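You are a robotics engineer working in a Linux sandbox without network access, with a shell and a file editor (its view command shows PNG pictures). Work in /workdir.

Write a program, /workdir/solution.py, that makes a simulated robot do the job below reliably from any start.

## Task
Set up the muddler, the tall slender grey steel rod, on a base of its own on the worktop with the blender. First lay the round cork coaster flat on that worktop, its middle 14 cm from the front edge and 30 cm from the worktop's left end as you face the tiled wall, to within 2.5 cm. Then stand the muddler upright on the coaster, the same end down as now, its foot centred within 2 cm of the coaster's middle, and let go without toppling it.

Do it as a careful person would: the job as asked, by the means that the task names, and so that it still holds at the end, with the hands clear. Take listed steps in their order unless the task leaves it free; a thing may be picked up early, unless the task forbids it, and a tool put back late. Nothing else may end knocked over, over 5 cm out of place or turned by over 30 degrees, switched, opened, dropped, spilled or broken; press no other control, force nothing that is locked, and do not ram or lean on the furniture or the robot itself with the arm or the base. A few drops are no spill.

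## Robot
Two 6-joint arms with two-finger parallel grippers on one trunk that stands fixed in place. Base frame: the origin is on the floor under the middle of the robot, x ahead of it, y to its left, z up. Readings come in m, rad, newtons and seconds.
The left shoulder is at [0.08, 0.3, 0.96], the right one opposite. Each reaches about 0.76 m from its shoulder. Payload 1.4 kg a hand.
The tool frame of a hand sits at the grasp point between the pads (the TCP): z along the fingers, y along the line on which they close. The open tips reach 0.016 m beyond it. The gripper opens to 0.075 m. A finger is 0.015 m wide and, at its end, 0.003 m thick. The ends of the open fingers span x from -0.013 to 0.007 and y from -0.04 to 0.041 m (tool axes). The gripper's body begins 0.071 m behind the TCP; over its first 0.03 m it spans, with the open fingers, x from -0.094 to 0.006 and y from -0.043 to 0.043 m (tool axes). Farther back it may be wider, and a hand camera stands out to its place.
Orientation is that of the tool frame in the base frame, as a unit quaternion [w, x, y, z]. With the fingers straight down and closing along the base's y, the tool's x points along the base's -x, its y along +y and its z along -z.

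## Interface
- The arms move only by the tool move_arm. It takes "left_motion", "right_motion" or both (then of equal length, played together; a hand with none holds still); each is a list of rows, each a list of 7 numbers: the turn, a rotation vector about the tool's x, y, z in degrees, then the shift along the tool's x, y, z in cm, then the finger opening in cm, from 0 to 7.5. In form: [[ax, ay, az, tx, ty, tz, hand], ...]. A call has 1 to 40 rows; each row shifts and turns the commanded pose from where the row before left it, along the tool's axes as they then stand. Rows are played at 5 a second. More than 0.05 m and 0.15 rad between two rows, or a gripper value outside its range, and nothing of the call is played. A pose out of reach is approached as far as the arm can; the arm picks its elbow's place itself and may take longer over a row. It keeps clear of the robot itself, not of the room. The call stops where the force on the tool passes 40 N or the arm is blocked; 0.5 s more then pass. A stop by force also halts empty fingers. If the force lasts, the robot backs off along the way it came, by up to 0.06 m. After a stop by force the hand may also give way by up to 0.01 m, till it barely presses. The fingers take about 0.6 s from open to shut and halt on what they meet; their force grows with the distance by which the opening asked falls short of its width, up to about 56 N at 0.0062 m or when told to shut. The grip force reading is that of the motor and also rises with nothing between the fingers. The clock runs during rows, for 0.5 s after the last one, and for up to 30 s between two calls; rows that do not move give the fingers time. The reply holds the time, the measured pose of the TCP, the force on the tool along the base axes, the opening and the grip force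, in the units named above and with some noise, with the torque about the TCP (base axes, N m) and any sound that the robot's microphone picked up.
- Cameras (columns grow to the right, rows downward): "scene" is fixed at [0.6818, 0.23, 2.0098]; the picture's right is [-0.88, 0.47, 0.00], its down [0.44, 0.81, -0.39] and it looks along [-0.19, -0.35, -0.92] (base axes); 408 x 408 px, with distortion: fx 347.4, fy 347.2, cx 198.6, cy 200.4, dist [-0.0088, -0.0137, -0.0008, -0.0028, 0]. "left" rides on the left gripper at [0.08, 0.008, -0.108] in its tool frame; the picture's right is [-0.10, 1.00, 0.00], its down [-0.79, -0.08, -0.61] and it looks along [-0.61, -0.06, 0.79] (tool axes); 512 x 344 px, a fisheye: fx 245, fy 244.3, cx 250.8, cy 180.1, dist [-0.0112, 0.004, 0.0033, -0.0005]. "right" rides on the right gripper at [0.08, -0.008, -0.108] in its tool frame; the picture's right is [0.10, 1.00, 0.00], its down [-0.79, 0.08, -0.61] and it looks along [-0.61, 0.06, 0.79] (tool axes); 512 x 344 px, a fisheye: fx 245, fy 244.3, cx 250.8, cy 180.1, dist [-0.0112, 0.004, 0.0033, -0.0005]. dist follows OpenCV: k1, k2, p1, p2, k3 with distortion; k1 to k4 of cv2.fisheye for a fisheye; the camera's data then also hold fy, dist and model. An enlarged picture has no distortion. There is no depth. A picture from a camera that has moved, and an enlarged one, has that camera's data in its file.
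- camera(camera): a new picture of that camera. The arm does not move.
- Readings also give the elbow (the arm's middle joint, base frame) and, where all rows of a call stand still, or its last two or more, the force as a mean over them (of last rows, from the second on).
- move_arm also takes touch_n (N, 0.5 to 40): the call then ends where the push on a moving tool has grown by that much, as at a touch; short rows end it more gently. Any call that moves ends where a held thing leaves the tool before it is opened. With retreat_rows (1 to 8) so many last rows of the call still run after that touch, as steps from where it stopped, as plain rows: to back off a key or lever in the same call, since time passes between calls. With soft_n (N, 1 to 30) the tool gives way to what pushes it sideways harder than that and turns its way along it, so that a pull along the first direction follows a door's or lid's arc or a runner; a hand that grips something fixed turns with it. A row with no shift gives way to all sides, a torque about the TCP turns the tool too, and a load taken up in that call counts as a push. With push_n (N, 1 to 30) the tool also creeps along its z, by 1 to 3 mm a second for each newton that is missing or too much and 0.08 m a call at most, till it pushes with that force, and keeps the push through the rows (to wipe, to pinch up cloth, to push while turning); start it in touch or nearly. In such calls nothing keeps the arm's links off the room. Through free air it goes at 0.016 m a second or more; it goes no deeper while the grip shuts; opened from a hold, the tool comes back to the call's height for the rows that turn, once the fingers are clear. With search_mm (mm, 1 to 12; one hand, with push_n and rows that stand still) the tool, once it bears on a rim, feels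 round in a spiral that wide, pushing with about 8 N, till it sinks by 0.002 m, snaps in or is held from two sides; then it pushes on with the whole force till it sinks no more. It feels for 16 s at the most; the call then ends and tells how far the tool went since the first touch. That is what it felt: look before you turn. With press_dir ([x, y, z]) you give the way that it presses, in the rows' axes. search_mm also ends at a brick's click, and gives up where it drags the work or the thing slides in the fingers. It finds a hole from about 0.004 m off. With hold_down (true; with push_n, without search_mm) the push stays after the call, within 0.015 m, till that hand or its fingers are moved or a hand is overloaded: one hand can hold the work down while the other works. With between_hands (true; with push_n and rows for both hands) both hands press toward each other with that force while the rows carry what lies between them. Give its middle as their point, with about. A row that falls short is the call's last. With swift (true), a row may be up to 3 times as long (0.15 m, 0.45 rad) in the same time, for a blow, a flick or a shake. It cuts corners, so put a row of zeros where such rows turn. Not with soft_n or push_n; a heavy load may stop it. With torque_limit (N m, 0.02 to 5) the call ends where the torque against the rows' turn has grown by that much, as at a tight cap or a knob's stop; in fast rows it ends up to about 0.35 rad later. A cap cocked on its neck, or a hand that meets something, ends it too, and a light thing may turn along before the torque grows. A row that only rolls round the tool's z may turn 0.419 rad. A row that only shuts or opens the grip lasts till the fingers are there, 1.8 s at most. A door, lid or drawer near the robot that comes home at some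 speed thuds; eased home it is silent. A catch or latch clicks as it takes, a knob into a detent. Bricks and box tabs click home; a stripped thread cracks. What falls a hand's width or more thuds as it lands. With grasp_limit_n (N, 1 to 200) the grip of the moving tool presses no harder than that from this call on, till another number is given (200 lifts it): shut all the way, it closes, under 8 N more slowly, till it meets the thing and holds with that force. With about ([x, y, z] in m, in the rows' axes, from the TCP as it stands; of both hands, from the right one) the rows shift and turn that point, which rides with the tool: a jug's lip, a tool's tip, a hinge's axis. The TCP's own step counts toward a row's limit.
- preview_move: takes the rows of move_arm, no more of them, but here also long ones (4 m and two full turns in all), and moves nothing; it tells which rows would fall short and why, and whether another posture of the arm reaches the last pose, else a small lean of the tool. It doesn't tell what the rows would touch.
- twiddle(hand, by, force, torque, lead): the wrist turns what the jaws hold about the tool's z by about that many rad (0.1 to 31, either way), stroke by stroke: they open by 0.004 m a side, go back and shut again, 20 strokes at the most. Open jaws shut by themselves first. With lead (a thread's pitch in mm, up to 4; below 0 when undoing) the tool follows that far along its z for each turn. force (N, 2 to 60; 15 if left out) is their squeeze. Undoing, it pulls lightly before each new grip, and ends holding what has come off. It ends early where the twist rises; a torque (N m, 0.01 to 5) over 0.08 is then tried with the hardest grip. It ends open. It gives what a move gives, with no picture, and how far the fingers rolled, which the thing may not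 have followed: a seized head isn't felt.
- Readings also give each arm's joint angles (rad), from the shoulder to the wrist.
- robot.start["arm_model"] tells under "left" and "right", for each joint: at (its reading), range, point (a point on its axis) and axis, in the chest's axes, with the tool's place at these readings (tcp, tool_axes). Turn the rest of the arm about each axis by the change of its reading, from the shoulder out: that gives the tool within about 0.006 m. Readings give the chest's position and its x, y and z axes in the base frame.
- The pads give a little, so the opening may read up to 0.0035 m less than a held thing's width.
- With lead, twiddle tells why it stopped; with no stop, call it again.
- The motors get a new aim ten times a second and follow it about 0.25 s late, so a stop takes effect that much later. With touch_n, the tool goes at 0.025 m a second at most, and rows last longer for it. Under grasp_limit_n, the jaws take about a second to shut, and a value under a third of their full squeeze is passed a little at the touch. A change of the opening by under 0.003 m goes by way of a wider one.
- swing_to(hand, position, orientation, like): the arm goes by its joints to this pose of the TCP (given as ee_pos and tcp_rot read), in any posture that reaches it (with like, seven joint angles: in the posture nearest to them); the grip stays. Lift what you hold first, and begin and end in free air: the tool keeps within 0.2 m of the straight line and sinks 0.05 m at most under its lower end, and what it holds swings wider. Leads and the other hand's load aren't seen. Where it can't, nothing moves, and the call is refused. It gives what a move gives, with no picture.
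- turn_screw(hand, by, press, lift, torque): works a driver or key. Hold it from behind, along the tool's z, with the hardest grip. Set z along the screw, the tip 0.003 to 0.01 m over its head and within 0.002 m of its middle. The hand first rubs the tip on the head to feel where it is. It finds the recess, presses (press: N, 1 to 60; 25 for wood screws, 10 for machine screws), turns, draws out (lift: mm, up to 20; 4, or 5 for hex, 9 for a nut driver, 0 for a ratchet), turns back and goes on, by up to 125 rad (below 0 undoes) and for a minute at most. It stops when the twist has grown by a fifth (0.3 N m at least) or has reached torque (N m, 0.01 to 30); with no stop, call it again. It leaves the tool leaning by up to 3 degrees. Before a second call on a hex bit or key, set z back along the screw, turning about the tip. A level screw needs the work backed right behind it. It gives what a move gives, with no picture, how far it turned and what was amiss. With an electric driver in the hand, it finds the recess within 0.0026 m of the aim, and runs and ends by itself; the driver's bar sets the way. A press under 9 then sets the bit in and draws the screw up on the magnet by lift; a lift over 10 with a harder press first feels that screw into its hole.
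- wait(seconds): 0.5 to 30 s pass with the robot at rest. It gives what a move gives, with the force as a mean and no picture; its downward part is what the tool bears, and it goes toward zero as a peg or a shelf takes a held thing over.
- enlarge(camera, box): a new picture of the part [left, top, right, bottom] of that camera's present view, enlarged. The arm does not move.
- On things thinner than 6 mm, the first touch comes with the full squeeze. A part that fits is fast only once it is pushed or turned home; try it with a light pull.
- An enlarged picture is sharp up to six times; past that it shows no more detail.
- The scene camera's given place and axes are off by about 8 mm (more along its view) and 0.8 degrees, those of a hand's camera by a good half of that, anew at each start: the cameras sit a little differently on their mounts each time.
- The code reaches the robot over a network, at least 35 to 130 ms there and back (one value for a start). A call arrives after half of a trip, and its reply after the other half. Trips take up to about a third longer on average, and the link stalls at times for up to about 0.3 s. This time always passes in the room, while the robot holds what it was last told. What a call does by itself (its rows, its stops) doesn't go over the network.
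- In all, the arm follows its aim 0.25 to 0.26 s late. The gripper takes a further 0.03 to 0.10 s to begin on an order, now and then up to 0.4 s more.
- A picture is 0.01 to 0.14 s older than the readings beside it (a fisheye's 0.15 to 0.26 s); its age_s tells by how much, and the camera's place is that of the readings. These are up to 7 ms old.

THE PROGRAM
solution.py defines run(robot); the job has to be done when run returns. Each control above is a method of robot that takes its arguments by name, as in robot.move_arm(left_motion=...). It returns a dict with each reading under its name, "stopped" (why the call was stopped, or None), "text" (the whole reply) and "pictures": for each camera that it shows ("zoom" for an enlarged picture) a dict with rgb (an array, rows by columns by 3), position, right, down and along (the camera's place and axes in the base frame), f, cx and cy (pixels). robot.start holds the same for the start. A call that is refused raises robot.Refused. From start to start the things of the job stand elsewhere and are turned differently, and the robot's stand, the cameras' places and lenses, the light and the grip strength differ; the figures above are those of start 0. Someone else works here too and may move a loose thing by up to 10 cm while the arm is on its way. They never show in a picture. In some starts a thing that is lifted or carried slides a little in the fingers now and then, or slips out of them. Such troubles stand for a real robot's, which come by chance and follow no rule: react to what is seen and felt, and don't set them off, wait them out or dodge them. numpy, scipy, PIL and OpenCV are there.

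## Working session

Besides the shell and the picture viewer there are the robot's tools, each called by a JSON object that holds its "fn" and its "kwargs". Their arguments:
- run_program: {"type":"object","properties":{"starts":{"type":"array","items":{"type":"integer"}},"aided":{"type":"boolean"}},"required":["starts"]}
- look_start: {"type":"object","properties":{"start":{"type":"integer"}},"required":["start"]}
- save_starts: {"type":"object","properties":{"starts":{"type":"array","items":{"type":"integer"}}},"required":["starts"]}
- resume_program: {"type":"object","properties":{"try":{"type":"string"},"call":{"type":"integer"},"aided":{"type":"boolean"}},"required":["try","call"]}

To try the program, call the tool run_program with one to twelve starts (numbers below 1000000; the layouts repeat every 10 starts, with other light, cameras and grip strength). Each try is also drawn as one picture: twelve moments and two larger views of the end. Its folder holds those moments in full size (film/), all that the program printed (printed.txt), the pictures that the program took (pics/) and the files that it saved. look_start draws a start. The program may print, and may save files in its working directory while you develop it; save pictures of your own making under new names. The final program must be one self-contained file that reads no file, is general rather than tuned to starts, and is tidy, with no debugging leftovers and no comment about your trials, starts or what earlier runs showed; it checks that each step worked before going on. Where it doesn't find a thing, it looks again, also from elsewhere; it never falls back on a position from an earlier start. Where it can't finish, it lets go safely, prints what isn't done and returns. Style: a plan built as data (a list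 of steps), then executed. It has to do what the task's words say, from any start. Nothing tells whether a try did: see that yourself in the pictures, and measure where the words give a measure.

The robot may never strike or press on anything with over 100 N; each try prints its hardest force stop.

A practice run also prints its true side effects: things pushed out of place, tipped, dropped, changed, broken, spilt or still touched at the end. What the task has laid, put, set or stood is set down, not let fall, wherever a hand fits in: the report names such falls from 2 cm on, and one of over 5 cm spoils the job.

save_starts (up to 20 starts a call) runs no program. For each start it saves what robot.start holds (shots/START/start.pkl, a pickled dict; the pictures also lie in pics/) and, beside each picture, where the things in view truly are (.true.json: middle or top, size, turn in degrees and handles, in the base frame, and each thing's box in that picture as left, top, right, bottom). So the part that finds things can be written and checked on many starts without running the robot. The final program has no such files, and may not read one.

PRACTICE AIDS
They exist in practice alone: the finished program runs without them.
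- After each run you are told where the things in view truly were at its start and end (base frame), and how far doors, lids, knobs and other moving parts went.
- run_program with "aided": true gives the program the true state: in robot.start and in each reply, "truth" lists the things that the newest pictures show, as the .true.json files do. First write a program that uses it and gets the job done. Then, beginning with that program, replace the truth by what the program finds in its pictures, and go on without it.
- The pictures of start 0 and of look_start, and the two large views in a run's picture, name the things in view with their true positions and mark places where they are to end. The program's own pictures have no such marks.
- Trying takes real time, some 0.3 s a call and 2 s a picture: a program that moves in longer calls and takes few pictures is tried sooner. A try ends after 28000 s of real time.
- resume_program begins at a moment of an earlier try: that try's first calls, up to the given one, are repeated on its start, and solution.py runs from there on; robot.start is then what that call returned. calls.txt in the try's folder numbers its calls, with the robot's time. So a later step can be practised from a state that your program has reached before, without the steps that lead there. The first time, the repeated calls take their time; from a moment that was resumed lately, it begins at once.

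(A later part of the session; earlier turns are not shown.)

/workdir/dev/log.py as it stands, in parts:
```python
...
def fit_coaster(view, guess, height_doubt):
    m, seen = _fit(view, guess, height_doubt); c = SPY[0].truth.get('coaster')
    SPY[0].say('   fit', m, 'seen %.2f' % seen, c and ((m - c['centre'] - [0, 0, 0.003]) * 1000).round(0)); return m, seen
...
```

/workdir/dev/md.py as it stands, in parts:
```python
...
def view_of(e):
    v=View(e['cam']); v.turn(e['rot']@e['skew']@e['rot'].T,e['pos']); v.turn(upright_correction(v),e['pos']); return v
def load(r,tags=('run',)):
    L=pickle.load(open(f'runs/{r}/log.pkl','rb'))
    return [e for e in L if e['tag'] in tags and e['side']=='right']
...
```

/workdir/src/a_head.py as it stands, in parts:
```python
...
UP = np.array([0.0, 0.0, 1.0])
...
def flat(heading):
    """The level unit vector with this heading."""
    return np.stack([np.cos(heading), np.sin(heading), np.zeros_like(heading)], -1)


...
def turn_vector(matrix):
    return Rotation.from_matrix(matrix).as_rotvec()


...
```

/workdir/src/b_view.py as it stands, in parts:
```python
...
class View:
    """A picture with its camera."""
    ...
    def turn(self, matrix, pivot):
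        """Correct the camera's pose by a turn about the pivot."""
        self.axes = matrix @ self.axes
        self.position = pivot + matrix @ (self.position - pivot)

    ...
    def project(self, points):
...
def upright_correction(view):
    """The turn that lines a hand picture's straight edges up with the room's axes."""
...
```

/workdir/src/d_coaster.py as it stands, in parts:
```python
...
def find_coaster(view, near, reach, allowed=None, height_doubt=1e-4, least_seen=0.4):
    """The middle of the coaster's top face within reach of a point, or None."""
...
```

```bash
cd /workdir && cat src/g_job.py
```

```text
# ---------------------------------------------------------------- the job

@dataclass
class Stroke:
    """One straight slide of the coaster: the arm, the hand's heading, and the shift."""
    arm: Arm
    heading: float
    shift: np.ndarray

    @property
    def axes(self):
        return hand_axes(self.heading, SLIDE_PITCH)

    @property
    def direction(self):
        return flat(heading_of(self.shift))

    def tcp_for(self, tip):
        return tip - TIP_AHEAD * flat(self.heading) + TIP_BELOW * UP

    def steer(self, remaining):
        """The direction nearest to the remaining way in which the fingers' side can push."""
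        square = self.heading + np.copysign(np.pi / 2, wrapped(heading_of(self.shift) - self.heading))
        limit = MAX_SLANT + np.radians(10)
        return flat(square + np.clip(wrapped(heading_of(remaining) - square), -limit, limit))


def stroke_between(arms, start, end):
    """The handiest stroke from one place of the coaster's middle to another, with its awkwardness."""
    best = np.inf, None
    for arm in arms:
        for heading in SLIDE_HEADINGS[arm.side]:
            stroke = Stroke(arm, heading, (end - start) * [1, 1, 0])
            slant = abs(abs(wrapped(heading_of(stroke.shift) - heading)) - np.pi / 2)
            awkwardness = slant + 0.8 * abs(heading - arm.heading_to(end))
            if slant > MAX_SLANT or awkwardness >= best[0]:
                continue
            tips = start, start - (CONTACT + RUN_UP) * stroke.direction, end - CONTACT * stroke.direction
            spare = arm.offset + 0.01 * flat(arm.heading_to(end)) + 0.015 * UP
            if all(arm.reaches(stroke.tcp_for(tip) + spare, stroke.axes) for tip in tips):
                best = awkwardness, stroke
    return best


def next_stroke(arms, worktop, start, goal):
    """The stroke to the goal, or else the first of two that meet in the strip along the front edge."""
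    stroke = stroke_between(arms, start, goal)[1]
    if stroke is not None:
        return stroke
    best = np.inf, None
    for depth in np.arange(0.07, FROM_FRONT + 0.011, 0.01):
        for along in np.arange(0.08, FROM_LEFT + 0.021, 0.015):
            via = at_height(worktop.point(depth, along), goal[2])
            if min(apart(start, via), apart(via, goal)) < 0.02:
                continue
            first, stroke = stroke_between(arms, start, via)
            if first < best[0]:
                cost = first + stroke_between(arms, via, goal)[0] + 10 * (apart(start, via) + apart(via, goal))
                best = min(best, (cost, stroke), key=lambda choice: choice[0])
    return best[1]


class Job:
    """The steps of the job, and what they have found out so far."""

    def __init__(self, robot):
        self.robot = robot
        self.arms = self.left, self.right = Arm(robot, "left"), Arm(robot, "right")
        self.worktop = self.coaster = None  # as the scene camera shows them
        self.watched = None  # the coaster as the left hand's camera shows it
        self.muddler = None  # its foot as the right hand's camera shows it
        self.taken_at = self.grip_pitch = None  # the right hand's pose at the grip, as long as it holds

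    @property
    def goal(self):
        return self.worktop.point(FROM_FRONT, FROM_LEFT) + COASTER_THICKNESS * UP

    @property
    def miss(self):
        return apart(self.coaster, self.goal)

    def scene(self):
        return View(self.robot.camera(camera="scene")["pictures"]["scene"])

    def search_scene(self, finder, what):
        """Look with the scene camera; if need be again, with the left hand out of the way."""
        found = finder(self.scene())
        for heading in (-0.9, 0.4):
            if found is None:
                self.left.go(at_height(self.left.base + 0.24 * flat(heading), TOP + 0.18), hand_axes(heading, 20))
                found = finder(self.scene())
                self.left.rest()
        if found is None:
            raise GiveUp(f"{what} is not to be seen")
        return found

    def rest_arms(self):
        for arm in self.arms:
            arm.rest()

    def ready_arms(self):
        self.rest_arms()
        for arm in self.arms:
            arm.look()

    def survey_worktop(self):
        self.worktop = self.search_scene(find_worktop, "the worktop's corner")

    # -------- the coaster

    def locate_coaster(self):
        self.coaster = self.search_scene(
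            lambda view: find_coaster(view, self.goal, 0.45, self.worktop.under), "the coaster")

    def overlook_coaster(self, arm, back):
        """Bring the hand's camera over the coaster. Gives the picture and the coaster's middle in it."""
        heading = arm.heading_to(self.coaster)
        radius = max(0.2, apart(self.coaster, arm.base) - back)
        arm.grip = OPEN
        arm.go(at_height(arm.base + radius * flat(heading), TOP + 0.15), hand_axes(heading, 45))
        view = arm.look()
        middle = find_coaster(view, self.coaster, 0.07, height_doubt=0.01)
        if middle is None:
            raise Interrupted(f"the {arm.side} hand's camera does not show the coaster")
        return view, middle

    def match_cameras(self, arm):
        """Show the coaster to a hand's camera and to the scene camera. Tells whether something stands on it."""
        view, middle = self.overlook_coaster(arm, 0.16)
        self.locate_coaster()
        arm.offset = (middle - self.coaster) * [1, 1, 0]
        arm.rest()
        return foot_on_coaster(view, middle) is not None

    def touch_coaster(self, stroke):
        """Find the coaster with the hand's camera and rest the fingertips on it. Gives its middle."""
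        arm, axes = stroke.arm, stroke.axes
        expected = self.coaster + arm.offset
        arm.grip = SHUT
        arm.go(expected - 0.04 * flat(stroke.heading) + 0.09 * UP, axes)
        middle = find_coaster(arm.look(), expected, 0.06, height_doubt=0.01)
        if middle is None or apart(middle, expected) > 0.035:
            raise Interrupted("the coaster is not where it was")
        arm.offset = (middle - self.coaster) * [1, 1, 0]
        probe = stroke.tcp_for(middle)
        arm.go(probe + 0.022 * UP, axes, step=0.02)
        if not arm.feel_down(probe[2] - 0.018, probe[2] + 0.018):
            raise Interrupted("the fingertips did not find the coaster's top")
        now = find_coaster(arm.look(relevel=False), middle, 0.03, height_doubt=0.005)
        if now is None or apart(now, middle) > 0.02:
            raise Interrupted("the coaster has been moved")
        return now

    def slide(self, stroke):
        """Lower the fingertips beside the coaster and steer it along by what the cameras show."""
        arm, axes, direction = stroke.arm, stroke.axes, stroke.direction
        middle = self.touch_coaster(stroke)
        target = middle + stroke.shift
        over_top = arm.point[2] - middle[2] - COASTER_THICKNESS + HOVER

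        def tcp_behind(centre, gap=0.0):
            return at_height(stroke.tcp_for(centre - (CONTACT + gap) * direction), centre[2] + over_top)

        arm.go(arm.point + 0.022 * UP, axes, step=0.011)
        arm.go(tcp_behind(middle, RUN_UP) + 0.02 * UP, axes, step=0.015)
        for gap, above in ((1, 0.01), (1, 0.004), (1, 0.001), (0.7, 0), (0.35, 0), (0, 0)):
            arm.skim(tcp_behind(middle, gap * RUN_UP) + above * UP, axes)

        for _ in range(int(np.linalg.norm(stroke.shift) / 0.02) + 8):
            middle, seen = fit_coaster(arm.look(relevel=False), middle, 0.003)
            if seen < 0.35 or abs(apart(stroke.tcp_for(middle), arm.point) - CONTACT) > 0.018:
                raise Interrupted("the coaster is no longer at the fingertips")
            if apart(target, middle) < 0.05:
                near = at_height(middle - arm.offset, self.goal[2])
                overhead = find_coaster(self.scene(), near, 0.03, least_seen=0.6)
                if overhead is not None:
                    target = middle + self.coaster + stroke.shift - overhead
            remaining = (target - middle) * [1, 1, 0]
            if np.linalg.norm(remaining) > 0.02:
                direction = stroke.steer(remaining)
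            if remaining @ direction < 0.005:
                break
            middle = middle + min(0.02, 0.75 * remaining @ direction) * direction
            arm.skim(tcp_behind(middle), axes)
        arm.go(arm.point - 0.012 * direction - 0.01 * flat(stroke.heading) + 0.03 * UP, axes, step=0.01)

    def lay_coaster(self):
        matched = False
        for tries in range(10):
            self.locate_coaster()
            if self.miss < (0.011 if tries < 4 else 0.016):
                return
            try:
                if not matched:
                    occupied, matched = self.match_cameras(self.left), True
                    self.right.offset = self.left.offset
                stroke = None if occupied else next_stroke(self.arms, self.worktop, self.coaster, self.goal)
                if stroke is None and self.miss < COASTER_LEEWAY:
                    return
                if stroke is None:
                    raise GiveUp("something stands on the coaster" if occupied else "the coaster is out of reach")
                self.slide(stroke)
                stroke.arm.rest()
            except Interrupted as reason:
                print("Looking for the coaster again:", reason)
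                matched = False
                self.rest_arms()
        raise GiveUp("the coaster does not come to its place")

    def sight_coaster(self):
        """Show the right hand where the muddler is to go, and post the left hand to watch there."""
        self.match_cameras(self.right)
        if self.miss > COASTER_LEEWAY:
            raise Interrupted("the coaster has left its place")
        self.watched = self.overlook_coaster(self.left, 0.19)[1]

    def watch_coaster(self):
        """A picture from the left hand's post, and the coaster's middle in it; it must not have moved."""
        view = self.left.look(relevel=False)
        middle, seen = fit_coaster(view, self.watched, 1e-4)
        if seen < 0.35 or apart(middle, self.watched) > 0.008:
            raise Interrupted("the coaster has been moved")
        return view, middle

    # -------- the muddler

    def locate_muddler(self):
        """Look from several places with the right hand's camera, till three pictures agree."""
        arm, views = self.right, []
        arm.grip = OPEN
        for ahead, aside, heading in LOOKOUTS:
            arm.go(at_height(arm.base + [ahead, aside, 0], TOP + 0.18), hand_axes(np.radians(heading), 20))
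            views.append(arm.look())
            if len(views) >= 3:
                self.muddler = find_muddler(views[-3:], self.worktop.point(0.25, 0.42), 0.33, self.worktop.under)
                if self.muddler is not None:
                    return
        raise GiveUp("the muddler is not to be seen standing on the worktop")

    def grip_pose(self):
        """The TCP and the steepest pitch at which the right hand reaches the muddler, its camera clear of the worktop."""
        heading = self.right.heading_to(self.muddler)
        for pitch in (20, 15, 10, 5, 0):
            axes = hand_axes(heading, pitch)
            height = max(GRIP_HEIGHT, 0.08 - (axes @ HAND_CAMERA)[2])
            point = at_height(self.muddler + GRIP_DEPTH * flat(heading), self.muddler[2] + height)
            if self.right.reaches(point + 0.015 * UP, axes):
                return point, pitch
        raise GiveUp("the muddler is out of reach")

    def grip_muddler(self):
        arm = self.right
        arm.grip = OPEN
        for back, doubt in APPROACH:
            point, pitch = self.grip_pose()
            heading = arm.heading_to(point)
            arm.go(point - back * flat(heading), hand_axes(heading, pitch), step=0.015, trims=2 if back < 0.05 else 0)
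            self.muddler, seen = fit_muddler(arm.look(), self.muddler, doubt)
            if seen < 0.5:
                raise Interrupted("the muddler is not where it was")
        if apart(self.grip_pose()[0], arm.point) > 0.012:
            raise Interrupted("the muddler is not between the fingers")
        arm.set_fingers(4.0)
        arm.set_fingers(SHUT, pause=2)
        self.taken_at, self.grip_pitch = arm.point, np.degrees(np.arcsin(-arm.axes[2, 2]))
        self.check_grip()

    @property
    def holding(self):
        return HELD_WIDTHS[0] < self.right.opening < HELD_WIDTHS[1]

    def check_grip(self):
        if not self.holding:
            raise Interrupted("the muddler is not in the fingers")

    def upright_at(self, point):
        """The right hand's orientation that holds the muddler upright at this point."""
        return hand_axes(self.right.heading_to(point), self.grip_pitch)

    def move_muddler(self, point, trims=0):
        self.right.carry(point, self.upright_at(point), trims=trims)
        self.check_grip()

    def lift_muddler(self):
        self.watch_coaster()
        self.move_muddler(self.taken_at + 0.02 * UP, trims=1)
        inward = -0.025 * flat(self.right.heading_to(self.taken_at))
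        self.move_muddler(self.taken_at + inward + CARRY_HEIGHT * UP, trims=1)

    def carry_muddler(self):
        arm = self.right
        place = self.coaster + arm.offset
        above = at_height(place + GRIP_DEPTH * flat(arm.heading_to(place)), self.taken_at[2] + CARRY_HEIGHT)
        self.move_muddler(above)
        arm.look()
        self.move_muddler(above - 0.008 * UP, trims=2)
        self.watch_coaster()

    def lower_muddler(self):
        if not self.right.feel_down(self.taken_at[2] - 0.025, axes=self.upright_at(self.right.point)):
            raise Interrupted("the muddler's foot did not touch down")

    def centre_muddler(self):
        """Set the foot on the cork; while the left hand's camera shows it off the middle, lift it and set it again."""
        arm = self.right
        for tries in range(5):
            hanging = arm.aim, arm.aim_axes
            self.lower_muddler()
            self.check_grip()
            off = foot_on_coaster(*self.watch_coaster())
            if off is None:
                raise Interrupted("the muddler's foot is not on the coaster")
            if np.linalg.norm(off) < (0.007 if tries < 2 else 0.011):
                return
            standing = arm.point
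            arm.send(*hanging, step=0.01)
            self.move_muddler(standing - off + 0.014 * UP, trims=2)
        raise Interrupted("the muddler does not come to the coaster's middle")

    def release_muddler(self):
        """Open by degrees, so that the muddler settles between the fingers, and draw back."""
        arm = self.right
        width = arm.opening * 100
        for grip, pause in ((width + 0.4, 2), (width + 1.2, 1), (OPEN, 1)):
            arm.set_fingers(min(grip, OPEN), pause)
        self.taken_at = None
        self.draw_back()

    def draw_back(self):
        arm = self.right
        back = min(0.13, max(0.0, apart(arm.point, arm.base) - 0.3))
        arm.go(arm.point - back * flat(heading_of(arm.axes[:, 2])), arm.axes, step=0.015)

    def check_muddler(self):
        """From both sides it has to hide just the strip of cork behind the coaster's middle."""
        for view, middle in (self.watch_coaster(), self.overlook_coaster(self.right, 0.17)):
            off = foot_on_coaster(view, middle)
            if off is None or np.linalg.norm(off) > 0.016:
                raise Interrupted("the muddler does not stand in the middle of the coaster")

    # -------- winding up

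    def put_back(self):
        """Stand the held muddler where it was taken from, or failing that where it is."""
        try:
            self.move_muddler(at_height(self.right.point, self.taken_at[2] + CARRY_HEIGHT))
            self.move_muddler(self.taken_at + 0.025 * UP)
        except (Interrupted, self.robot.Refused) as reason:
            print("The muddler could not be taken back:", reason)
        self.lower_muddler()

    def clear_hands(self):
        """Let go safely of what is held, and bring both hands to rest."""
        if self.taken_at is not None:
            if self.holding:
                self.put_back()
            self.release_muddler()
        elif self.right.grip == OPEN:
            self.draw_back()
        self.rest_arms()


# ---------------------------------------------------------------- the plan

PLAN = [
    ("raise the hands", Job.ready_arms),
    ("find the worktop's corner", Job.survey_worktop),
    ("lay the coaster at its place", Job.lay_coaster),
    ("find the muddler", Job.locate_muddler),
    ("sight the coaster from both hands", Job.sight_coaster),
    ("grip the muddler", Job.grip_muddler),
    ("lift the muddler", Job.lift_muddler),
    ("carry the muddler to the coaster", Job.carry_muddler),
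    ("set the muddler on the coaster's middle", Job.centre_muddler),
    ("let go of the muddler", Job.release_muddler),
    ("check that the muddler stands", Job.check_muddler),
    ("take the hands away", Job.clear_hands),
]
ATTEMPTS = 5


def run(robot):
    """Work through the plan. After a mishap clear the hands and start over: what is done already is only checked."""
    job = Job(robot)
    for _ in range(ATTEMPTS):
        left_to_do = list(PLAN)
        try:
            while left_to_do:
                left_to_do[0][1](job)
                left_to_do.pop(0)
            print("Done: the muddler stands on the coaster.")
            return
        except (Interrupted, GiveUp, robot.Refused) as reason:
            print(f"Could not {left_to_do[0][0]}: {reason}")
            hopeless = isinstance(reason, GiveUp)
        try:
            job.clear_hands()
        except (Interrupted, robot.Refused) as reason:
            print("Could not clear the hands:", reason)
        if hopeless:
            break
    print("Not done:", "; ".join(name for name, _ in left_to_do))
```

```bash
cd /workdir && cat dev/build.sh dev/log.py dev/sub.py dev/md.py dev/t8.py dev/v6.py dev/s.sh dev/tr.sh; ls; ls runs 2>/dev/null | tail -30
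```

```text
#!/bin/sh
cd /workdir; cat src/[a-g]_*.py "$@" > solution.py; python -c "import ast;ast.parse(open('solution.py').read())"

# ---- development only
import pickle, time
np.set_printoptions(precision=4, suppress=True, linewidth=160)
class Spy:
    def __init__(s, robot):
        s.r = robot; s.start = robot.start; s.Refused = robot.Refused; s.log = []; s.truth = {}; s.f = open('trace.txt', 'w'); s.note(robot.start); s.job = None; s.n = 0
    def note(s, r):
        s.truth.update({t['name']: t for t in r.get('truth', [])})
    def say(s, *a):
        print(*a, file=s.f); s.f.flush()
    def brief(s):
        m, c = s.truth.get('steel muddler'), s.truth.get('coaster')
        return f"| C {c and c['centre'][:2]} M {m and (m['centre'], m['tilt'], m.get('foot_top_z'))}"
    def move_arm(s, **k):
        r = s.r.move_arm(**k); s.note(r); s.n += 1
        side = 'left' if 'left_motion' in k else 'right'; A = getattr(s.job, side)
        p = np.array(r[side + '_ee_pos'])
        s.say(s.n, side[0], r['clock'], p, 'lag', ((p - A.aim) * 1000).round(0), 'F', r[side + '_contact_force'], r[side + '_opening'], r[side + '_grasp_force'], s.brief(), r['stopped'] or '', 'OOR' if 'out of reach' in r['text'] else '', [l for l in r['text'].split('\n') if 'sound' in l or 'hear' in l] or '')
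        return r
    def wait(s, **k):
        r = s.r.wait(**k); s.note(r); s.n += 1; return r
    def keep(s, r, name, cam):
        import inspect
        s.note(r); s.n += 1; A = getattr(s.job, cam, None) if cam != 'scene' else None
        tag = [f.function for f in inspect.stack()[2:6] if f.function not in ('look', 'scene')][0]
        s.log.append(dict(n=s.n, tag=tag, side=cam, zoom=name == 'zoom', cam=r['pictures'][name], truth=dict(s.truth), fresh=[t['name'] for t in r.get('truth', [])], pos=A and A.point, rot=A and A.read_rot_, skew=A and A.skew, grip=A and A.opening))
        s.say(s.n, 'PICTURE', name, cam, tag, A and np.degrees(turn_vector(A.skew)).round(1), s.brief())
        return r
    def camera(s, camera): return s.keep(s.r.camera(camera=camera), camera, camera)
    def enlarge(s, camera, box): return s.keep(s.r.enlarge(camera=camera, box=box), 'zoom', camera)
Arm.read_rot_ = Arm.read_axes
_init = Job.__init__
def init(self, robot): robot.job = self; _init(self, robot)
Job.__init__ = init
_slide = Job.slide
def slide(self, s):
    msg = f"STROKE {s.arm.side} h={np.degrees(s.heading):.0f} shift={(s.shift[:2]*1000).round(0)}"
    print(msg); self.robot.say(msg); _slide(self, s)
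Job.slide = slide
_loc = Job.locate_coaster
def loc(self):
    _loc(self); T = self.robot.truth; w = T.get('left back bar worktop'); c = T.get('coaster')
    msg = f"coaster off {((self.coaster-self.goal)[:2]*1000).round(0)}" + (f" true {((np.array(c['centre'][:2])-w['top'][:2]+[0.17,0.0])*1000).round(0)}" if w and c else '')
    self.robot.say(msg)
Job.locate_coaster = loc
_fit = fit_coaster
SPY = []
def fit_coaster(view, guess, height_doubt):
    m, seen = _fit(view, guess, height_doubt); c = SPY[0].truth.get('coaster')
    SPY[0].say('   fit', m, 'seen %.2f' % seen, c and ((m - c['centre'] - [0, 0, 0.003]) * 1000).round(0)); return m, seen
_fm = fit_muddler
def fit_muddler(view, guess, doubt):
    m, seen = _fm(view, guess, doubt); c = SPY[0].truth.get('steel muddler')
    SPY[0].say('   mfit', m, 'seen %.2f' % seen, c and ((m - at_height(c['centre'], c['foot_top_z'][0])) * 1000).round(0)); return m, seen
_fd = find_muddler
def find_muddler(*a):
    find_muddler.info = None
    m = _fd(*a); c = SPY[0].truth.get('steel muddler')
    SPY[0].say('   mfind', m, 'score %.2f' % find_muddler.info[0].max(), c and c['centre']); return m
_fc = foot_on_coaster
def foot_on_coaster(*a):
    o = _fc(*a); T = SPY[0].truth; m, c = T.get('steel muddler'), T.get('coaster')
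    msg = f"foot {o is not None and (o[:2]*1000).round(0)} {np.round(foot_on_coaster.info, 2)}" + (f" true {((np.array(m['centre'])-c['centre'])[:2]*1000).round(0)} tilt {m['tilt']}" if m and c else '')
    o is not None and print(msg); SPY[0].say(msg); return o
def _wrap(name, f):
    def g(job): SPY[0].say('STEP', name); f(job)
    return g
PLAN = [(n, _wrap(n, f)) for n, f in PLAN]
_run = run
def run(robot):
    spy = Spy(robot); SPY.append(spy)
    try: _run(spy)
    finally: pickle.dump(spy.log, open('log.pkl', 'wb'))
def sub(f,a,b):
    f='/workdir/'+f; s=open(f).read(); assert s.count(a)==1,(f,a,s.count(a)); open(f,'w').write(s.replace(a,b))
def between(f,a,b,new):
    f='/workdir/'+f; s=open(f).read(); i=s.index(a); j=s.index(b,i) if b else len(s); open(f,'w').write(s[:i]+new+s[j:])
import pickle,glob,numpy as np,cv2,sys
exec(''.join(open(f).read() for f in sorted(glob.glob('src/[a-e]_*.py'))))
np.set_printoptions(precision=4, suppress=True, linewidth=160)
def view_of(e):
    v=View(e['cam']); v.turn(e['rot']@e['skew']@e['rot'].T,e['pos']); v.turn(upright_correction(v),e['pos']); return v
def load(r,tags=('run',)):
    L=pickle.load(open(f'runs/{r}/log.pkl','rb'))
    return [e for e in L if e['tag'] in tags and e['side']=='right']
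RUNS=[f'012_start{i}' for i in (0,2,3,4,5,7,9,13)]+[f'013_start{i}' for i in (1,3,4,8,15)]
exec(open('dev/md.py').read())
import time
def view_fixed(e):
    v=View(e['cam']); v.turn(e['rot']@e['skew']@e['rot'].T,e['pos']); return v
rng=np.random.default_rng(0); bad=[]; S=[]; SEEN=[]; t0=time.time(); N=0
for r in sorted(glob.glob('runs/01[4-9]_*')+glob.glob('runs/0[2-9]*_*')):
    L=pickle.load(open(r+'/log.pkl','rb')); off=None
    for e in L:
        if e['side']=='scene' or 'coaster' not in e['fresh']: continue
        c=np.array(e['truth']['coaster']['centre'])+0.003*UP
        if e['tag']=='touch_coaster' and e['pos'][2]>0.975:
            m=find_coaster(view_of(e),c,0.05,height_doubt=0.01); off=None if m is None else m-c
        elif e['tag'] in('slide','touch_coaster') and off is not None and (e['n']%2==0 or len(sys.argv)>1):
            v=view_fixed(e); F=[]
            for k in range(2):
                g=c+off+np.append(rng.normal(0,0.006,2),rng.normal(0,0.0015)); m,seen=fit_coaster(v,g,0.003); F.append(m-c); SEEN.append(seen); N+=1
            d=np.linalg.norm(F[0]-F[1]); j=np.linalg.norm(F[0]-off); S.append((d,j,abs(F[0][2]-off[2])))
            if d>0.004 or j>0.012 or seen<0.5: bad.append(f"{r[5:]}:{e['n']} {(F[0]*1000).round()} {(F[1]*1000).round()} off {(off*1000).round()} s{seen:.2f}")
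            else: off=0.5*off+0.5*F[0]
S=np.array(S)*1000; print(len(S),'repeat/jump/z pct50,90,98',np.percentile(S,[50,90,98],axis=0).T.round(1).tolist(),'seen',np.percentile(SEEN,[1,5,50]).round(2),'%.2fs'%((time.time()-t0)/N))
print(len(bad)); print('\n'.join(bad[:14]))
exec(open('dev/md.py').read())
ims=[]
for a in sys.argv[1:]:
    r,ns=a.split(':'); L={e['n']:e for e in pickle.load(open(f'runs/{r}/log.pkl','rb'))}
    for n in map(int,ns.split(',')):
        e=L[n]; im=np.ascontiguousarray(np.asarray(e['cam']['rgb'])[::-1,::-1,::-1]); cv2.putText(im,f'{r} {n}',(5,15),0,0.5,(0,255,0),1); ims.append(im)
while len(ims)%3: ims.append(ims[0]*0)
cv2.imwrite('dev/a.png',np.vstack([np.hstack(ims[i:i+3]) for i in range(0,len(ims),3)]))
#!/bin/sh
# run, stroke number, lines: compact stroke trace
n=$(grep -n STROKE runs/$1/trace.txt | sed -n "$2p" | cut -d: -f1)
dev/tr.sh $1 $n $((n+$3)) | grep -v PICTURE | cut -c1-150 | sed -e 's/ 0.0[0-9]* [0-9.]* |/ |/' -e 's/ F \[[^]]*\]//' -e 's/^\([0-9]*\) \([lr]\) [0-9.]* /\1\2/'
#!/bin/sh
# run from to [m]
if [ -n "$4" ]; then sed -n "$2,$3p" runs/$1/trace.txt | sed -e 's/  */ /g' -e 's/\[ /[/g' -e 's/\. / /g' -e 's/\.\]/]/g' -e 's/| C \[[^]]*\]/|/'; else
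sed -n "$2,$3p" runs/$1/trace.txt | sed -e 's/  */ /g' -e 's/\[ /[/g' -e 's/\. / /g' -e 's/\.\]/]/g' -e 's/ M (.*)//' -e 's/ 0.07[0-9]* [0-9.]* |/ |/' -e 's/ M None//'; fi
dev
pics
runs
shots
solution.py
src
start0
012_start1
012_start13
012_start15
012_start2
012_start3
012_start4
012_start5
012_start6
012_start7
012_start8
012_start9
013_start1
013_start15
013_start3
013_start4
013_start8
014_start1
014_start4
014_start5
015_start1
015_start4
015_start5
016_start20
016_start22
016_start23
016_start25
016_start26
016_start27
016_start28
016_start29
```

```bash
cd /workdir && python dev/v6.py 016_start23:122,126 016_start27:70,116,158 016_start25:32 && python dev/t8.py
```

```text
133 repeat/jump/z pct50,90,98 [[0.1, 0.4, 3.4], [1.7, 4.2, 11.8], [0.3, 1.8, 4.3]] seen [0.46 0.58 0.82] 0.04s
7
015_start5:42 [ 2. -4. 19.] [ 7. -5. 18.] off [-1. -6. 20.] s0.81
016_start23:122 [-3. -8.  4.] [-15.  -9.   8.] off [ 7. -8. -2.] s0.49
016_start23:126 [ 24. -10.  -4.] [ 26. -11.  -4.] off [ 7. -8. -2.] s0.44
016_start25:32 [-10.  -7.  18.] [-9. -7. 18.] off [-8. -9. 17.] s0.47
016_start27:70 [ -6. -10.   8.] [-23. -12.  13.] off [ -0. -13.   4.] s0.49
016_start27:116 [-11.  -9.   9.] [-11.  -9.   9.] off [  1. -12.   3.] s0.51
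016_start27:158 [-13.  -9.   8.] [-13.  -9.   8.] off [ -1. -13.   4.] s0.53
```

View /workdir/dev/a.png

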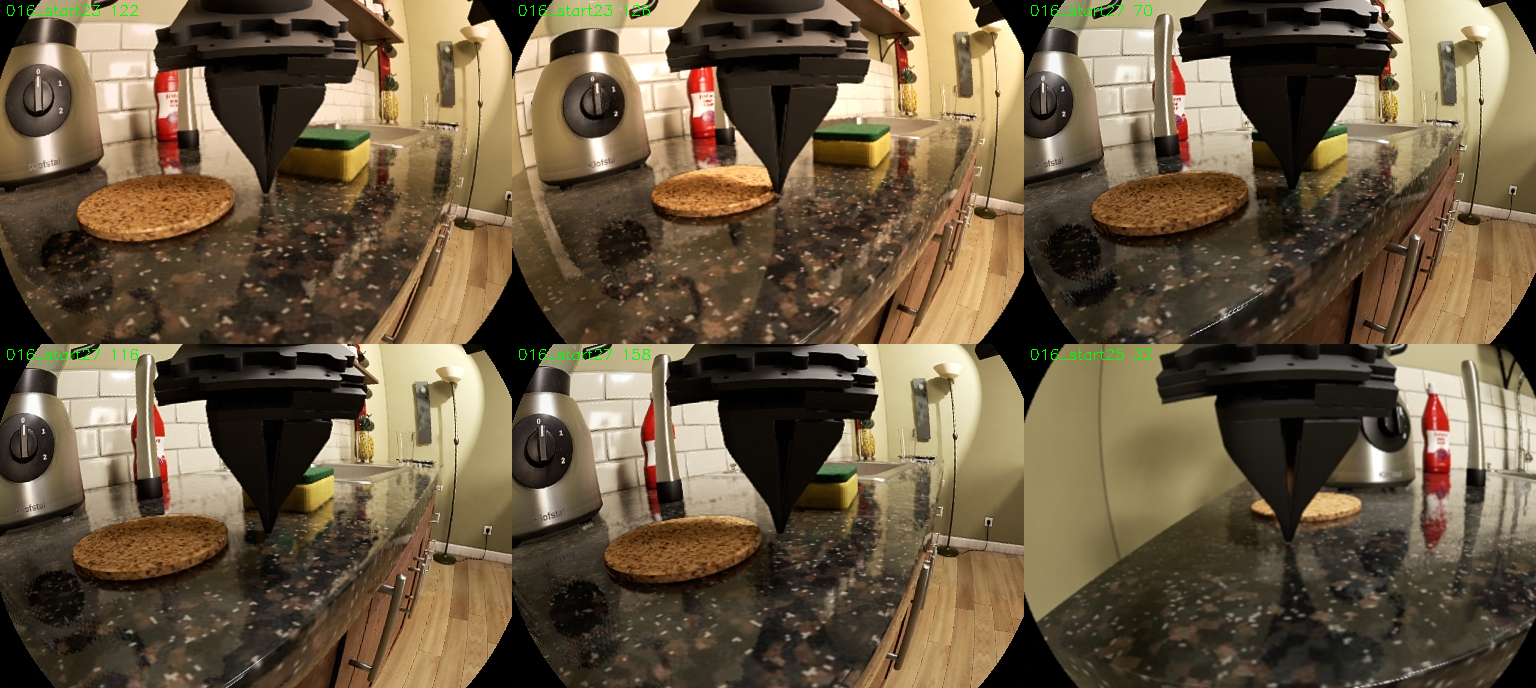

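```bash
cd /workdir && cat > dev/v7.py <<'EOF'
exec(open('dev/md.py').read())
def view_fixed(e):
    v=View(e['cam']); v.turn(e['rot']@e['skew']@e['rot'].T,e['pos']); return v
ims=[]
for a in sys.argv[1:]:
    r,ns=a.split(':'); LL=pickle.load(open(f'runs/{r}/log.pkl','rb')); off=None
    want=list(map(int,ns.split(',')))
    for e in LL:
        if e['side']=='scene' or 'coaster' not in e['fresh']: continue
        c=np.array(e['truth']['coaster']['centre'])+0.003*UP
        if e['tag']=='touch_coaster' and e['pos'][2]>0.975:
            m=find_coaster(view_of(e),c,0.05,height_doubt=0.01); off=None if m is None else m-c
        if e['n'] in want:
            v=view_fixed(e); m,seen=fit_coaster(v,c+off,0.003)
            print(r,e['n'],'off',(off*1000).round(),'fit',((m-c)*1000).round(),'seen %.2f'%seen,'corr',np.degrees(turn_vector(upright_correction(v))).round(1))
            im=np.ascontiguousarray(np.asarray(e['cam']['rgb'])[:,:,::-1]); K=3
            im=cv2.resize(im,None,fx=K,fy=K,interpolation=cv2.INTER_CUBIC)
            ang=np.linspace(0,2*np.pi,48)
            for mm,col in ((m,(0,255,0)),(c+off,(255,0,255))):
                for dz in (0,-0.006):
                    for p in v.project(mm+0.05*flat(ang)+dz*UP): cv2.circle(im,tuple(((p+0.5)*K-0.5).round().astype(int)),1,col,-1)
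            p=(v.project(c+off)*K).astype(int); im=np.pad(im,((400,400),(400,400),(0,0)))[p[1]+400-140:p[1]+400+140,p[0]+400-320:p[0]+400+320][::-1,::-1]
            ims.append(im)
while len(ims)%2: ims.append(ims[0]*0)
cv2.imwrite('dev/a.png',np.vstack([np.hstack(ims[i:i+2]) for i in range(0,len(ims),2)]))
EOF
python dev/v7.py 016_start23:122,126 016_start27:70,116,158 016_start25:32
```

```text
016_start23 122 off [ 6. -7. -2.] fit [-3. -8.  4.] seen 0.46 corr [ 0.   0.3 -1.4]
016_start23 126 off [ 6. -7. -2.] fit [ 25. -11.  -4.] seen 0.44 corr [-1.2  0.3 -1.7]
016_start27 70 off [ -1. -13.   3.] fit [ -7. -10.   8.] seen 0.60 corr [0.7 0.2 0.2]
016_start27 116 off [  1. -12.   3.] fit [-11.  -9.   8.] seen 0.51 corr [ 0.3  0.3 -1.3]
016_start27 158 off [ -1. -12.   3.] fit [-13.  -9.   8.] seen 0.53 corr [ 1.8  0.2 -1.4]
016_start25 32 off [-8. -9. 17.] fit [-10.  -7.  18.] seen 0.44 corr [-0.1  0.2  0. ]
```

View /workdir/dev/a.png

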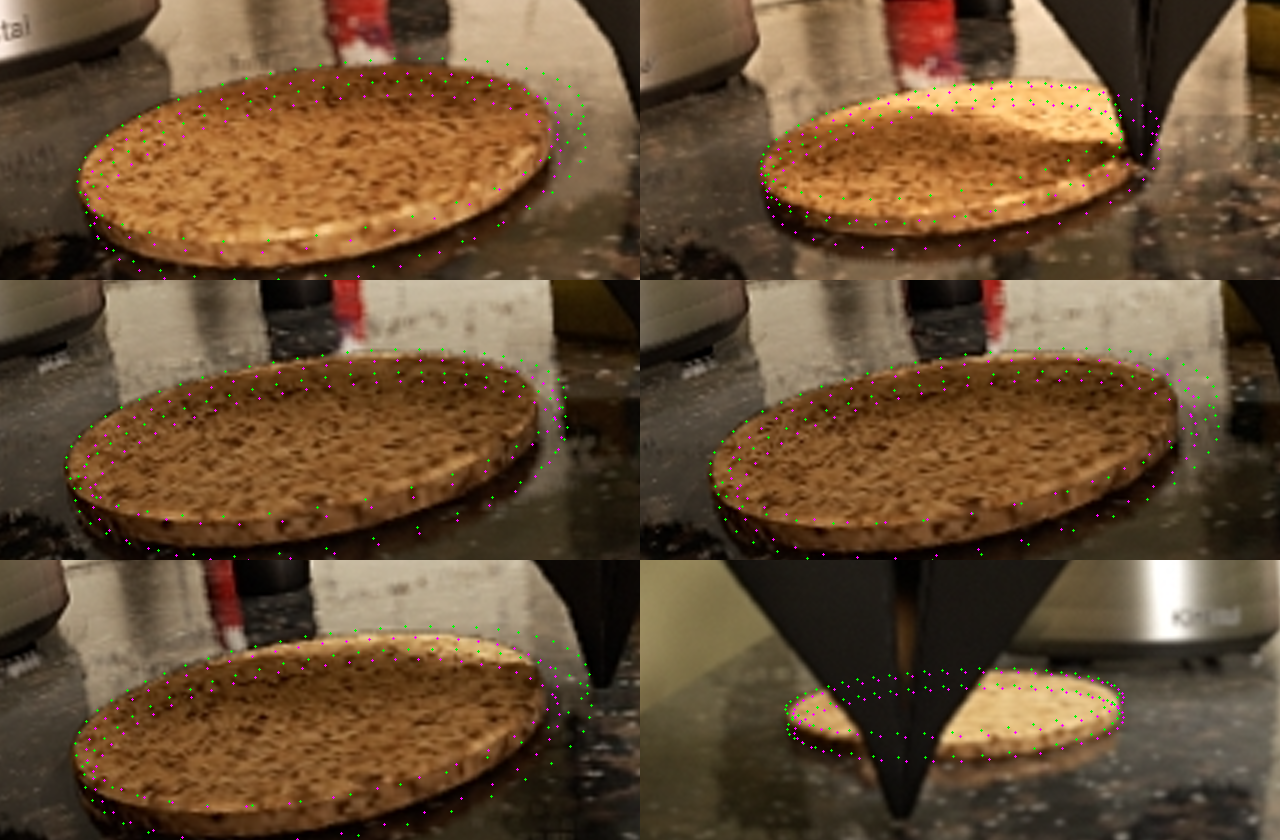

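```bash
cd /workdir && cat > dev/t9.py <<'EOF'
exec(open('dev/md.py').read())
import time,os
def view_fixed(e):
    v=View(e['cam']); v.turn(e['rot']@e['skew']@e['rot'].T,e['pos']); return v
if not os.path.exists('dev/low.pkl') or 'fresh' in sys.argv:
    D=[]
    for r in sorted(glob.glob('runs/01[4-9]_*')+glob.glob('runs/0[2-9]*_*')):
        if not os.path.exists(r+'/log.pkl'): continue
        L=pickle.load(open(r+'/log.pkl','rb')); off=None
        for e in L:
            if e['side']=='scene' or 'coaster' not in e['fresh']: continue
            c=np.array(e['truth']['coaster']['centre'])+0.003*UP
            if e['tag']=='touch_coaster' and e['pos'][2]>0.975:
                m=find_coaster(view_of(e),c,0.05,height_doubt=0.01); off=None if m is None else m-c; D.append(None)
            elif e['tag'] in('slide','touch_coaster') and off is not None:
                D.append((f"{r[5:]}:{e['n']}",view_fixed(e).__dict__,c,off))
    pickle.dump(D,open('dev/low.pkl','wb'))
D=pickle.load(open('dev/low.pkl','rb'))
def trial(name,fit):
    rng=np.random.default_rng(0); bad=[]; S=[]; SEEN=[]; t0=time.time(); N=0; off=None
    for d in D:
        if d is None: off=None; continue
        tag,vd,c,o=d; v=View.__new__(View); v.__dict__=vd
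        if off is None: off=o
        F=[]
        for k in range(2):
            g=c+off+np.append(rng.normal(0,0.006,2),rng.normal(0,0.0015)); m,seen=fit(v,g,0.003); F.append(m-c); SEEN.append(seen); N+=1
        dd=np.linalg.norm(F[0]-F[1]); j=np.linalg.norm(F[0]-off); S.append((dd,j,abs(F[0][2]-off[2])))
        if dd>0.004 or j>0.009 or seen<0.5: bad.append(f"{tag} {(F[0]*1000).round()} {(F[1]*1000).round()} off {(off*1000).round()} s{seen:.2f}")
        else: off=0.5*off+0.5*F[0]
    S=np.array(S)*1000; print(name,len(S),'repeat/jump/z',np.percentile(S,[50,90,98,100],axis=0).T.round(1).tolist(),'seen',np.percentile(SEEN,[0,1,5,50]).round(2),'%.2fs'%((time.time()-t0)/N),'bad',len(bad))
    return bad
if __name__=='__main__' and 'cmp' in sys.argv:
    def mk(f):
        def g(c):
            r,gr,b=np.moveaxis(c,-1,0); return f(r,gr,b)
        return g
    for name,f in dict(old=lambda r,g,b:np.minimum(r,1.3*g)-b, norm3=lambda r,g,b:(np.minimum(r,1.3*g)-b)/(r+0.3), norm15=lambda r,g,b:(np.minimum(r,1.3*g)-b)/(r+0.15),
        blue12=lambda r,g,b:np.minimum(r,1.4*g)-1.2*b, normb=lambda r,g,b:(np.minimum(r,1.5*g)-b)/(b+0.3),norm15b=lambda r,g,b:(np.minimum(r,1.5*g)-b)/(r+0.3)).items():
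        corkiness=mk(f); trial(name,fit_coaster)
EOF
python dev/t9.py cmp
```

```text
old 244 repeat/jump/z [[0.1, 0.4, 1.7, 29.1], [1.5, 3.8, 10.9, 26.5], [0.4, 1.3, 4.9, 9.4]] seen [0.4  0.47 0.62 0.82] 0.02s bad 9
norm3 244 repeat/jump/z [[0.1, 0.8, 4.5, 23.9], [1.8, 5.3, 9.8, 13.5], [0.5, 1.7, 4.2, 6.3]] seen [0.22 0.37 0.48 0.74] 0.02s bad 20
norm15 244 repeat/jump/z [[0.2, 1.6, 7.5, 23.9], [2.6, 10.3, 19.2, 91.1], [0.7, 3.3, 5.9, 16.3]] seen [0.1  0.26 0.36 0.62] 0.02s bad 67
blue12 244 repeat/jump/z [[0.1, 0.3, 3.3, 26.5], [1.4, 3.3, 6.2, 19.5], [0.4, 1.3, 2.2, 6.1]] seen [0.54 0.61 0.68 0.83] 0.02s bad 5
normb 244 repeat/jump/z [[0.1, 0.7, 5.4, 23.6], [1.4, 3.9, 7.0, 20.4], [0.4, 1.3, 2.0, 5.7]] seen [0.43 0.54 0.61 0.76] 0.02s bad 10
norm15b 244 repeat/jump/z [[0.1, 1.3, 6.9, 22.8], [2.0, 6.8, 10.2, 30.2], [0.5, 1.7, 3.2, 6.2]] seen [0.33 0.4  0.49 0.72] 0.02s bad 25
```

```bash
cd /workdir && cat > dev/t10.py <<'EOF'
exec(open('dev/t9.py').read())
def mk(a,k):
    def g(c):
        r,gr,b=np.moveaxis(c,-1,0); return np.minimum(r,a*gr)-k*b
    return g
for a,k in ((1.3,1.15),(1.4,1.2),(1.4,1.3),(1.5,1.3),(1.5,1.2),(1.6,1.4),(1.3,1.25)):
    corkiness=mk(a,k); b=trial(f'{a} {k}',fit_coaster)
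    if (a,k) in((1.4,1.2),(1.5,1.3)): print('\n'.join(b))
EOF
python dev/t10.py; ls dev; cat dev/t1.py 2>/dev/null | head -40
```

```text
1.3 1.15 244 repeat/jump/z [[0.1, 0.4, 1.7, 26.2], [1.5, 3.7, 6.7, 21.0], [0.4, 1.3, 2.5, 6.2]] seen [0.46 0.61 0.68 0.83] 0.02s bad 4
1.4 1.2 244 repeat/jump/z [[0.1, 0.3, 3.3, 26.5], [1.4, 3.3, 6.2, 19.5], [0.4, 1.3, 2.2, 6.1]] seen [0.54 0.61 0.68 0.83] 0.02s bad 5
016_start22:45 [ -1. -12.   5.] [-7. -8.  7.] off [-9. -6.  7.] s0.61
016_start23:88 [ 4. -3. -6.] [ 9. -4. -7.] off [ 6. -4. -6.] s0.68
016_start23:92 [ 2. -1. -5.] [18. -6. -9.] off [ 6. -4. -6.] s0.62
016_start23:126 [ 25. -11.  -3.] [-1. -7.  2.] off [ 6. -7. -0.] s0.72
016_start28:45 [-4. -8.  5.] [-16.  -9.   9.] off [-5. -9.  6.] s0.71
1.4 1.3 244 repeat/jump/z [[0.1, 0.6, 9.8, 25.5], [1.4, 3.9, 7.8, 18.5], [0.4, 1.4, 2.6, 5.9]] seen [0.   0.   0.62 0.82] 0.02s bad 12
1.5 1.3 244 repeat/jump/z [[0.1, 0.6, 10.4, 24.8], [1.5, 3.4, 6.3, 17.7], [0.4, 1.3, 2.5, 6.0]] seen [0.   0.   0.62 0.82] 0.02s bad 10
016_start23:88 [ 4. -3. -5.] [ 8. -4. -6.] off [ 5. -4. -5.] s0.69
016_start23:92 [ 1. -1. -5.] [18. -6. -9.] off [ 5. -4. -5.] s0.62
016_start23:126 [ 23. -11.  -3.] [-1. -6.  2.] off [ 6. -7. -0.] s0.75
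016_start28:42 [ -2. -11.   5.] [ 3. -6.  8.] off [-4. -8.  6.] s0.00
016_start28:45 [-5. -8.  5.] [-16.  -8.   8.] off [-4. -8.  6.] s0.67
016_start28:96 [ -9. -10.   6.] [ 2. -6.  3.] off [ -1. -10.   3.] s0.00
016_start28:102 [ -0. -15.   3.] [ 3. -6.  5.] off [ -1. -11.   4.] s0.00
016_start28:105 [12. -4.  3.] [-6.  3.  3.] off [ -1. -11.   4.] s0.00
016_start28:108 [-2. -0.  6.] [-2. -9.  1.] off [ -1. -11.   4.] s0.00
016_start28:112 [ -7. -13.   4.] [ -3. -10.   7.] off [ -1. -11.   4.] s0.00
1.5 1.2 244 repeat/jump/z [[0.1, 0.3, 3.8, 25.1], [1.4, 3.3, 5.7, 18.2], [0.4, 1.3, 2.1, 6.1]] seen [0.53 0.62 0.67 0.83] 0.02s bad 5
1.6 1.4 244 repeat/jump/z [[0.1, 0.9, 12.7, 21.3], [1.5, 4.5, 8.9, 15.3], [0.4, 1.4, 2.6, 5.9]] seen [0.   0.   0.   0.81] 0.02s bad 17
1.3 1.25 244 repeat/jump/z [[0.1, 0.4, 3.2, 25.3], [1.4, 3.8, 6.8, 19.2], [0.4, 1.3, 2.5, 6.0]] seen [0.   0.54 0.66 0.83] 0.02s bad 5
a.png
build.sh
cams.py
common.py
e1.py
e2.py
e3.py
e4.py
e5.py
e6.py
lib.py
lib2.py
log.py
low.pkl
m0.png
m1.png
md.py
mont.py
o1.py
ov.py
s.sh
sub.py
t1.py
t10.py
t2.py
t3.py
t4.py
t5.py
t6.py
t7.py
t8.py
t9.py
tile.py
tr.sh
v1.py
v2.py
v3.py
v4.py
v5.py
v6.py
v7.py
x1.py
import pickle,json,time,sys
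exec(''.join(open(f'src/{n}.py').read() for n in ('a_head','b_view','c_top','d_coaster')))
np.set_printoptions(precision=1,suppress=True,linewidth=160)
def tr(n): return {t['name']:t for t in json.load(open(f'shots/{n}/pics/000_scene.true.json'))['things']}
LAY={}
for n in range(60):
    for k,t in tr(n).items(): LAY.setdefault(n%10,{}).setdefault(k,t)
E=[]
for n in range(60):
    v=View(pickle.load(open(f'shots/{n}/start.pkl','rb'))['pictures']['scene']); T=dict(LAY[n%10]); T.update(tr(n)); t=time.time()
    w=find_worktop(v)
    if w is None: print(n,'no worktop'); continue
    c=find_coaster(v,w.point(0.25,0.3)+0.006*UP,0.4,w.under)
    top=T['left back bar worktop']['top']; corner=np.array([top[0]-0.31,top[1]+0.3,0.91]); ct=np.array(T['coaster']['centre'])
    if c is None: print(n,'no coaster',find_coaster.info); continue
    e=(np.array(w.measure(c))-[ct[0]-corner[0],corner[1]-ct[1]])*1000; E.append([*e,*(np.array(w.measure(v.position))*1000)])
    if np.abs(e).max()>4.5 or w.strength<0.22 or find_coaster.info[1]<0.7: print(n,'rel',e,'abs',(c-ct)[:2]*1000,'yaw %.1f'%np.degrees(heading_of(w.inward)),'str %.2f'%w.strength,find_coaster.info,np.array(w.measure(v.position))*100,'%.1fs'%(time.time()-t))
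E=np.array(E); print(E[:,:2].mean(0),E[:,:2].std(0),np.abs(E[:,:2]).max(0))
print(E[np.argsort(E[:,2])][:,[2,0]].T[:,:16]); print(E[np.argsort(E[:,3])][:,[3,1]].T[:,:12])
```

```bash
cd /workdir && grep -n "STROKE\|coaster off" runs/016_start28/trace.txt; dev/s.sh 016_start28 1 50
```

```text
13:coaster off [ -3. 227.] true [ -3. 230.]
19:coaster off [ -3. 227.] true [ -3. 230.]
22:STROKE left h=0 shift=[   3. -227.]
64:coaster off [ -2. 214.] true [ -2. 217.]
70:coaster off [ -2. 214.] true [ -2. 217.]
73:STROKE left h=0 shift=[   2. -214.]
132:coaster off [15. -4.] true [15.  0.]
133:STROKE right h=15 shift=[-6. 29.]
170:coaster off [17. -4.] true [16.  1.]
176:coaster off [17. -4.] true [16.  1.]
179:STROKE right h=15 shift=[-7. 29.]
253:coaster off [16.  0.] true [15.  4.]
268:coaster off [16.  1.] true [15.  4.]
STROKE left h=0 shift=[3 -227]
16l[0.5191 0.2033 1.0069] lag [-1 3 1] | C [0.565, 0.207] 
 fit [0.5613 0.1983 0.9222] seen 1.00 [-4 -9 6]
19l[0.5472 0.1989 0.9646] lag [-4 1 0] | C [0.565, 0.207] 
20l[0.5505 0.1979 0.965 ] lag [-1 -0 5] | C [0.565, 0.207] 
21l[0.5512 0.1979 0.9632] lag [-0 -0 7] | C [0.565, 0.207] 
22l[0.5513 0.1978 0.9593] lag [0 -0 7] | C [0.565, 0.207] 
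23l[0.5508 0.1979 0.9557] lag [-0 -0 7] | C [0.565, 0.207] 
24l[0.5512 0.1975 0.9509] lag [-0 -1 7] | C [0.565, 0.207] 
25l[0.5516 0.1975 0.9479] lag [0 -1 8] | C [0.565, 0.207] 
26l[0.552 0.1976 0.9431] lag [1 -1 7] | C [0.565, 0.207] 
27l[0.5522 0.1973 0.9393] lag [1 -1 7] | C [0.565, 0.207] 
28l[0.5514 0.1976 0.9347] lag [0 -1 6] | C [0.565, 0.207] 
29l[0.5531 0.197 0.9345] lag [2 -1 10] | C [0.565, 0.207] 
30l[0.5551 0.1967 0.9342] lag [4 -2 14] | C [0.566, 0.207] 
 fit [0.563 0.1996 0.9213] seen 0.76 [-3 -7 5]
33l[0.5539 0.197 0.9564] lag [-1 0 0] | C [0.566, 0.207] 
34l[0.5513 0.2702 0.9449] lag [-1 -1 -5] | C [0.566, 0.207] 
35l[0.5518 0.2703 0.9365] lag [-0 -1 -3] | C [0.566, 0.207] 
36l[0.5514 0.2707 0.9337] lag [-1 -1 -3] | C [0.566, 0.207] 
37l[0.5514 0.2703 0.9302] lag [-1 -2 -4] | C [0.566, 0.207] 
38l[0.5511 0.2677 0.9296] lag [-1 0 -4] | C [0.566, 0.207] 
39l[0.5508 0.2608 0.9295] lag [-2 0 -4] | C [0.566, 0.207] 
40l[0.5514 0.2542 0.9317] lag [-2 0 -2] | C [0.566, 0.205] 
 fit [0.561 0.1938 0.9219] seen 0.75 [-5 -11 6]
43l[0.5515 0.228 0.9355] lag [-0 0 2] | C [0.567, 0.195] 
 fit [0.5647 0.186 0.9213] seen 0.75 [-2 -9 5]
46l[0.5559 0.2209 0.9346] lag [0 1 6] | C [0.567, 0.194] 
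 fit [0.5537 0.1839 0.9239] seen 0.60 [-13 -10 8]
49l[0.5518 0.2185 0.9347] lag [10 1 7] | C [0.566, 0.194] 
 fit [0.5652 0.1577 0.9201] seen 0.33 [-1 -36 4]
52l[0.5506 0.2192 0.9868] lag [-1 1 -8] | C [0.566, 0.194] 
53l[0.3019 0.2992 1.094 ] lag [2 -1 4] | C [0.566, 0.194] 
54r[0.2995 -0.3 1.0879] lag [-1 0 -2] | C [0.566, 0.194] 
 fit [0.5683 0.1797 0.916 ] seen 1.00 [2 -14 0]
coaster off [-2 214] true [-2 217]
56l[0.4117 0.2186 1.06 ] lag [-1 2 0] | C [0.566, 0.194] 
 fit [0.5594 0.1855 0.922 ] seen 0.99 [-7 -8 6]
 fit [0.5683 0.1798 0.916 ] seen 1.00 [2 -14 0]
coaster off [-2 214] true [-2 217]
60l[0.2996 0.2992 1.0914] lag [-0 -1 1] | C [0.566, 0.194] 
foot False [0 0] true [150 -501] tilt 0
```

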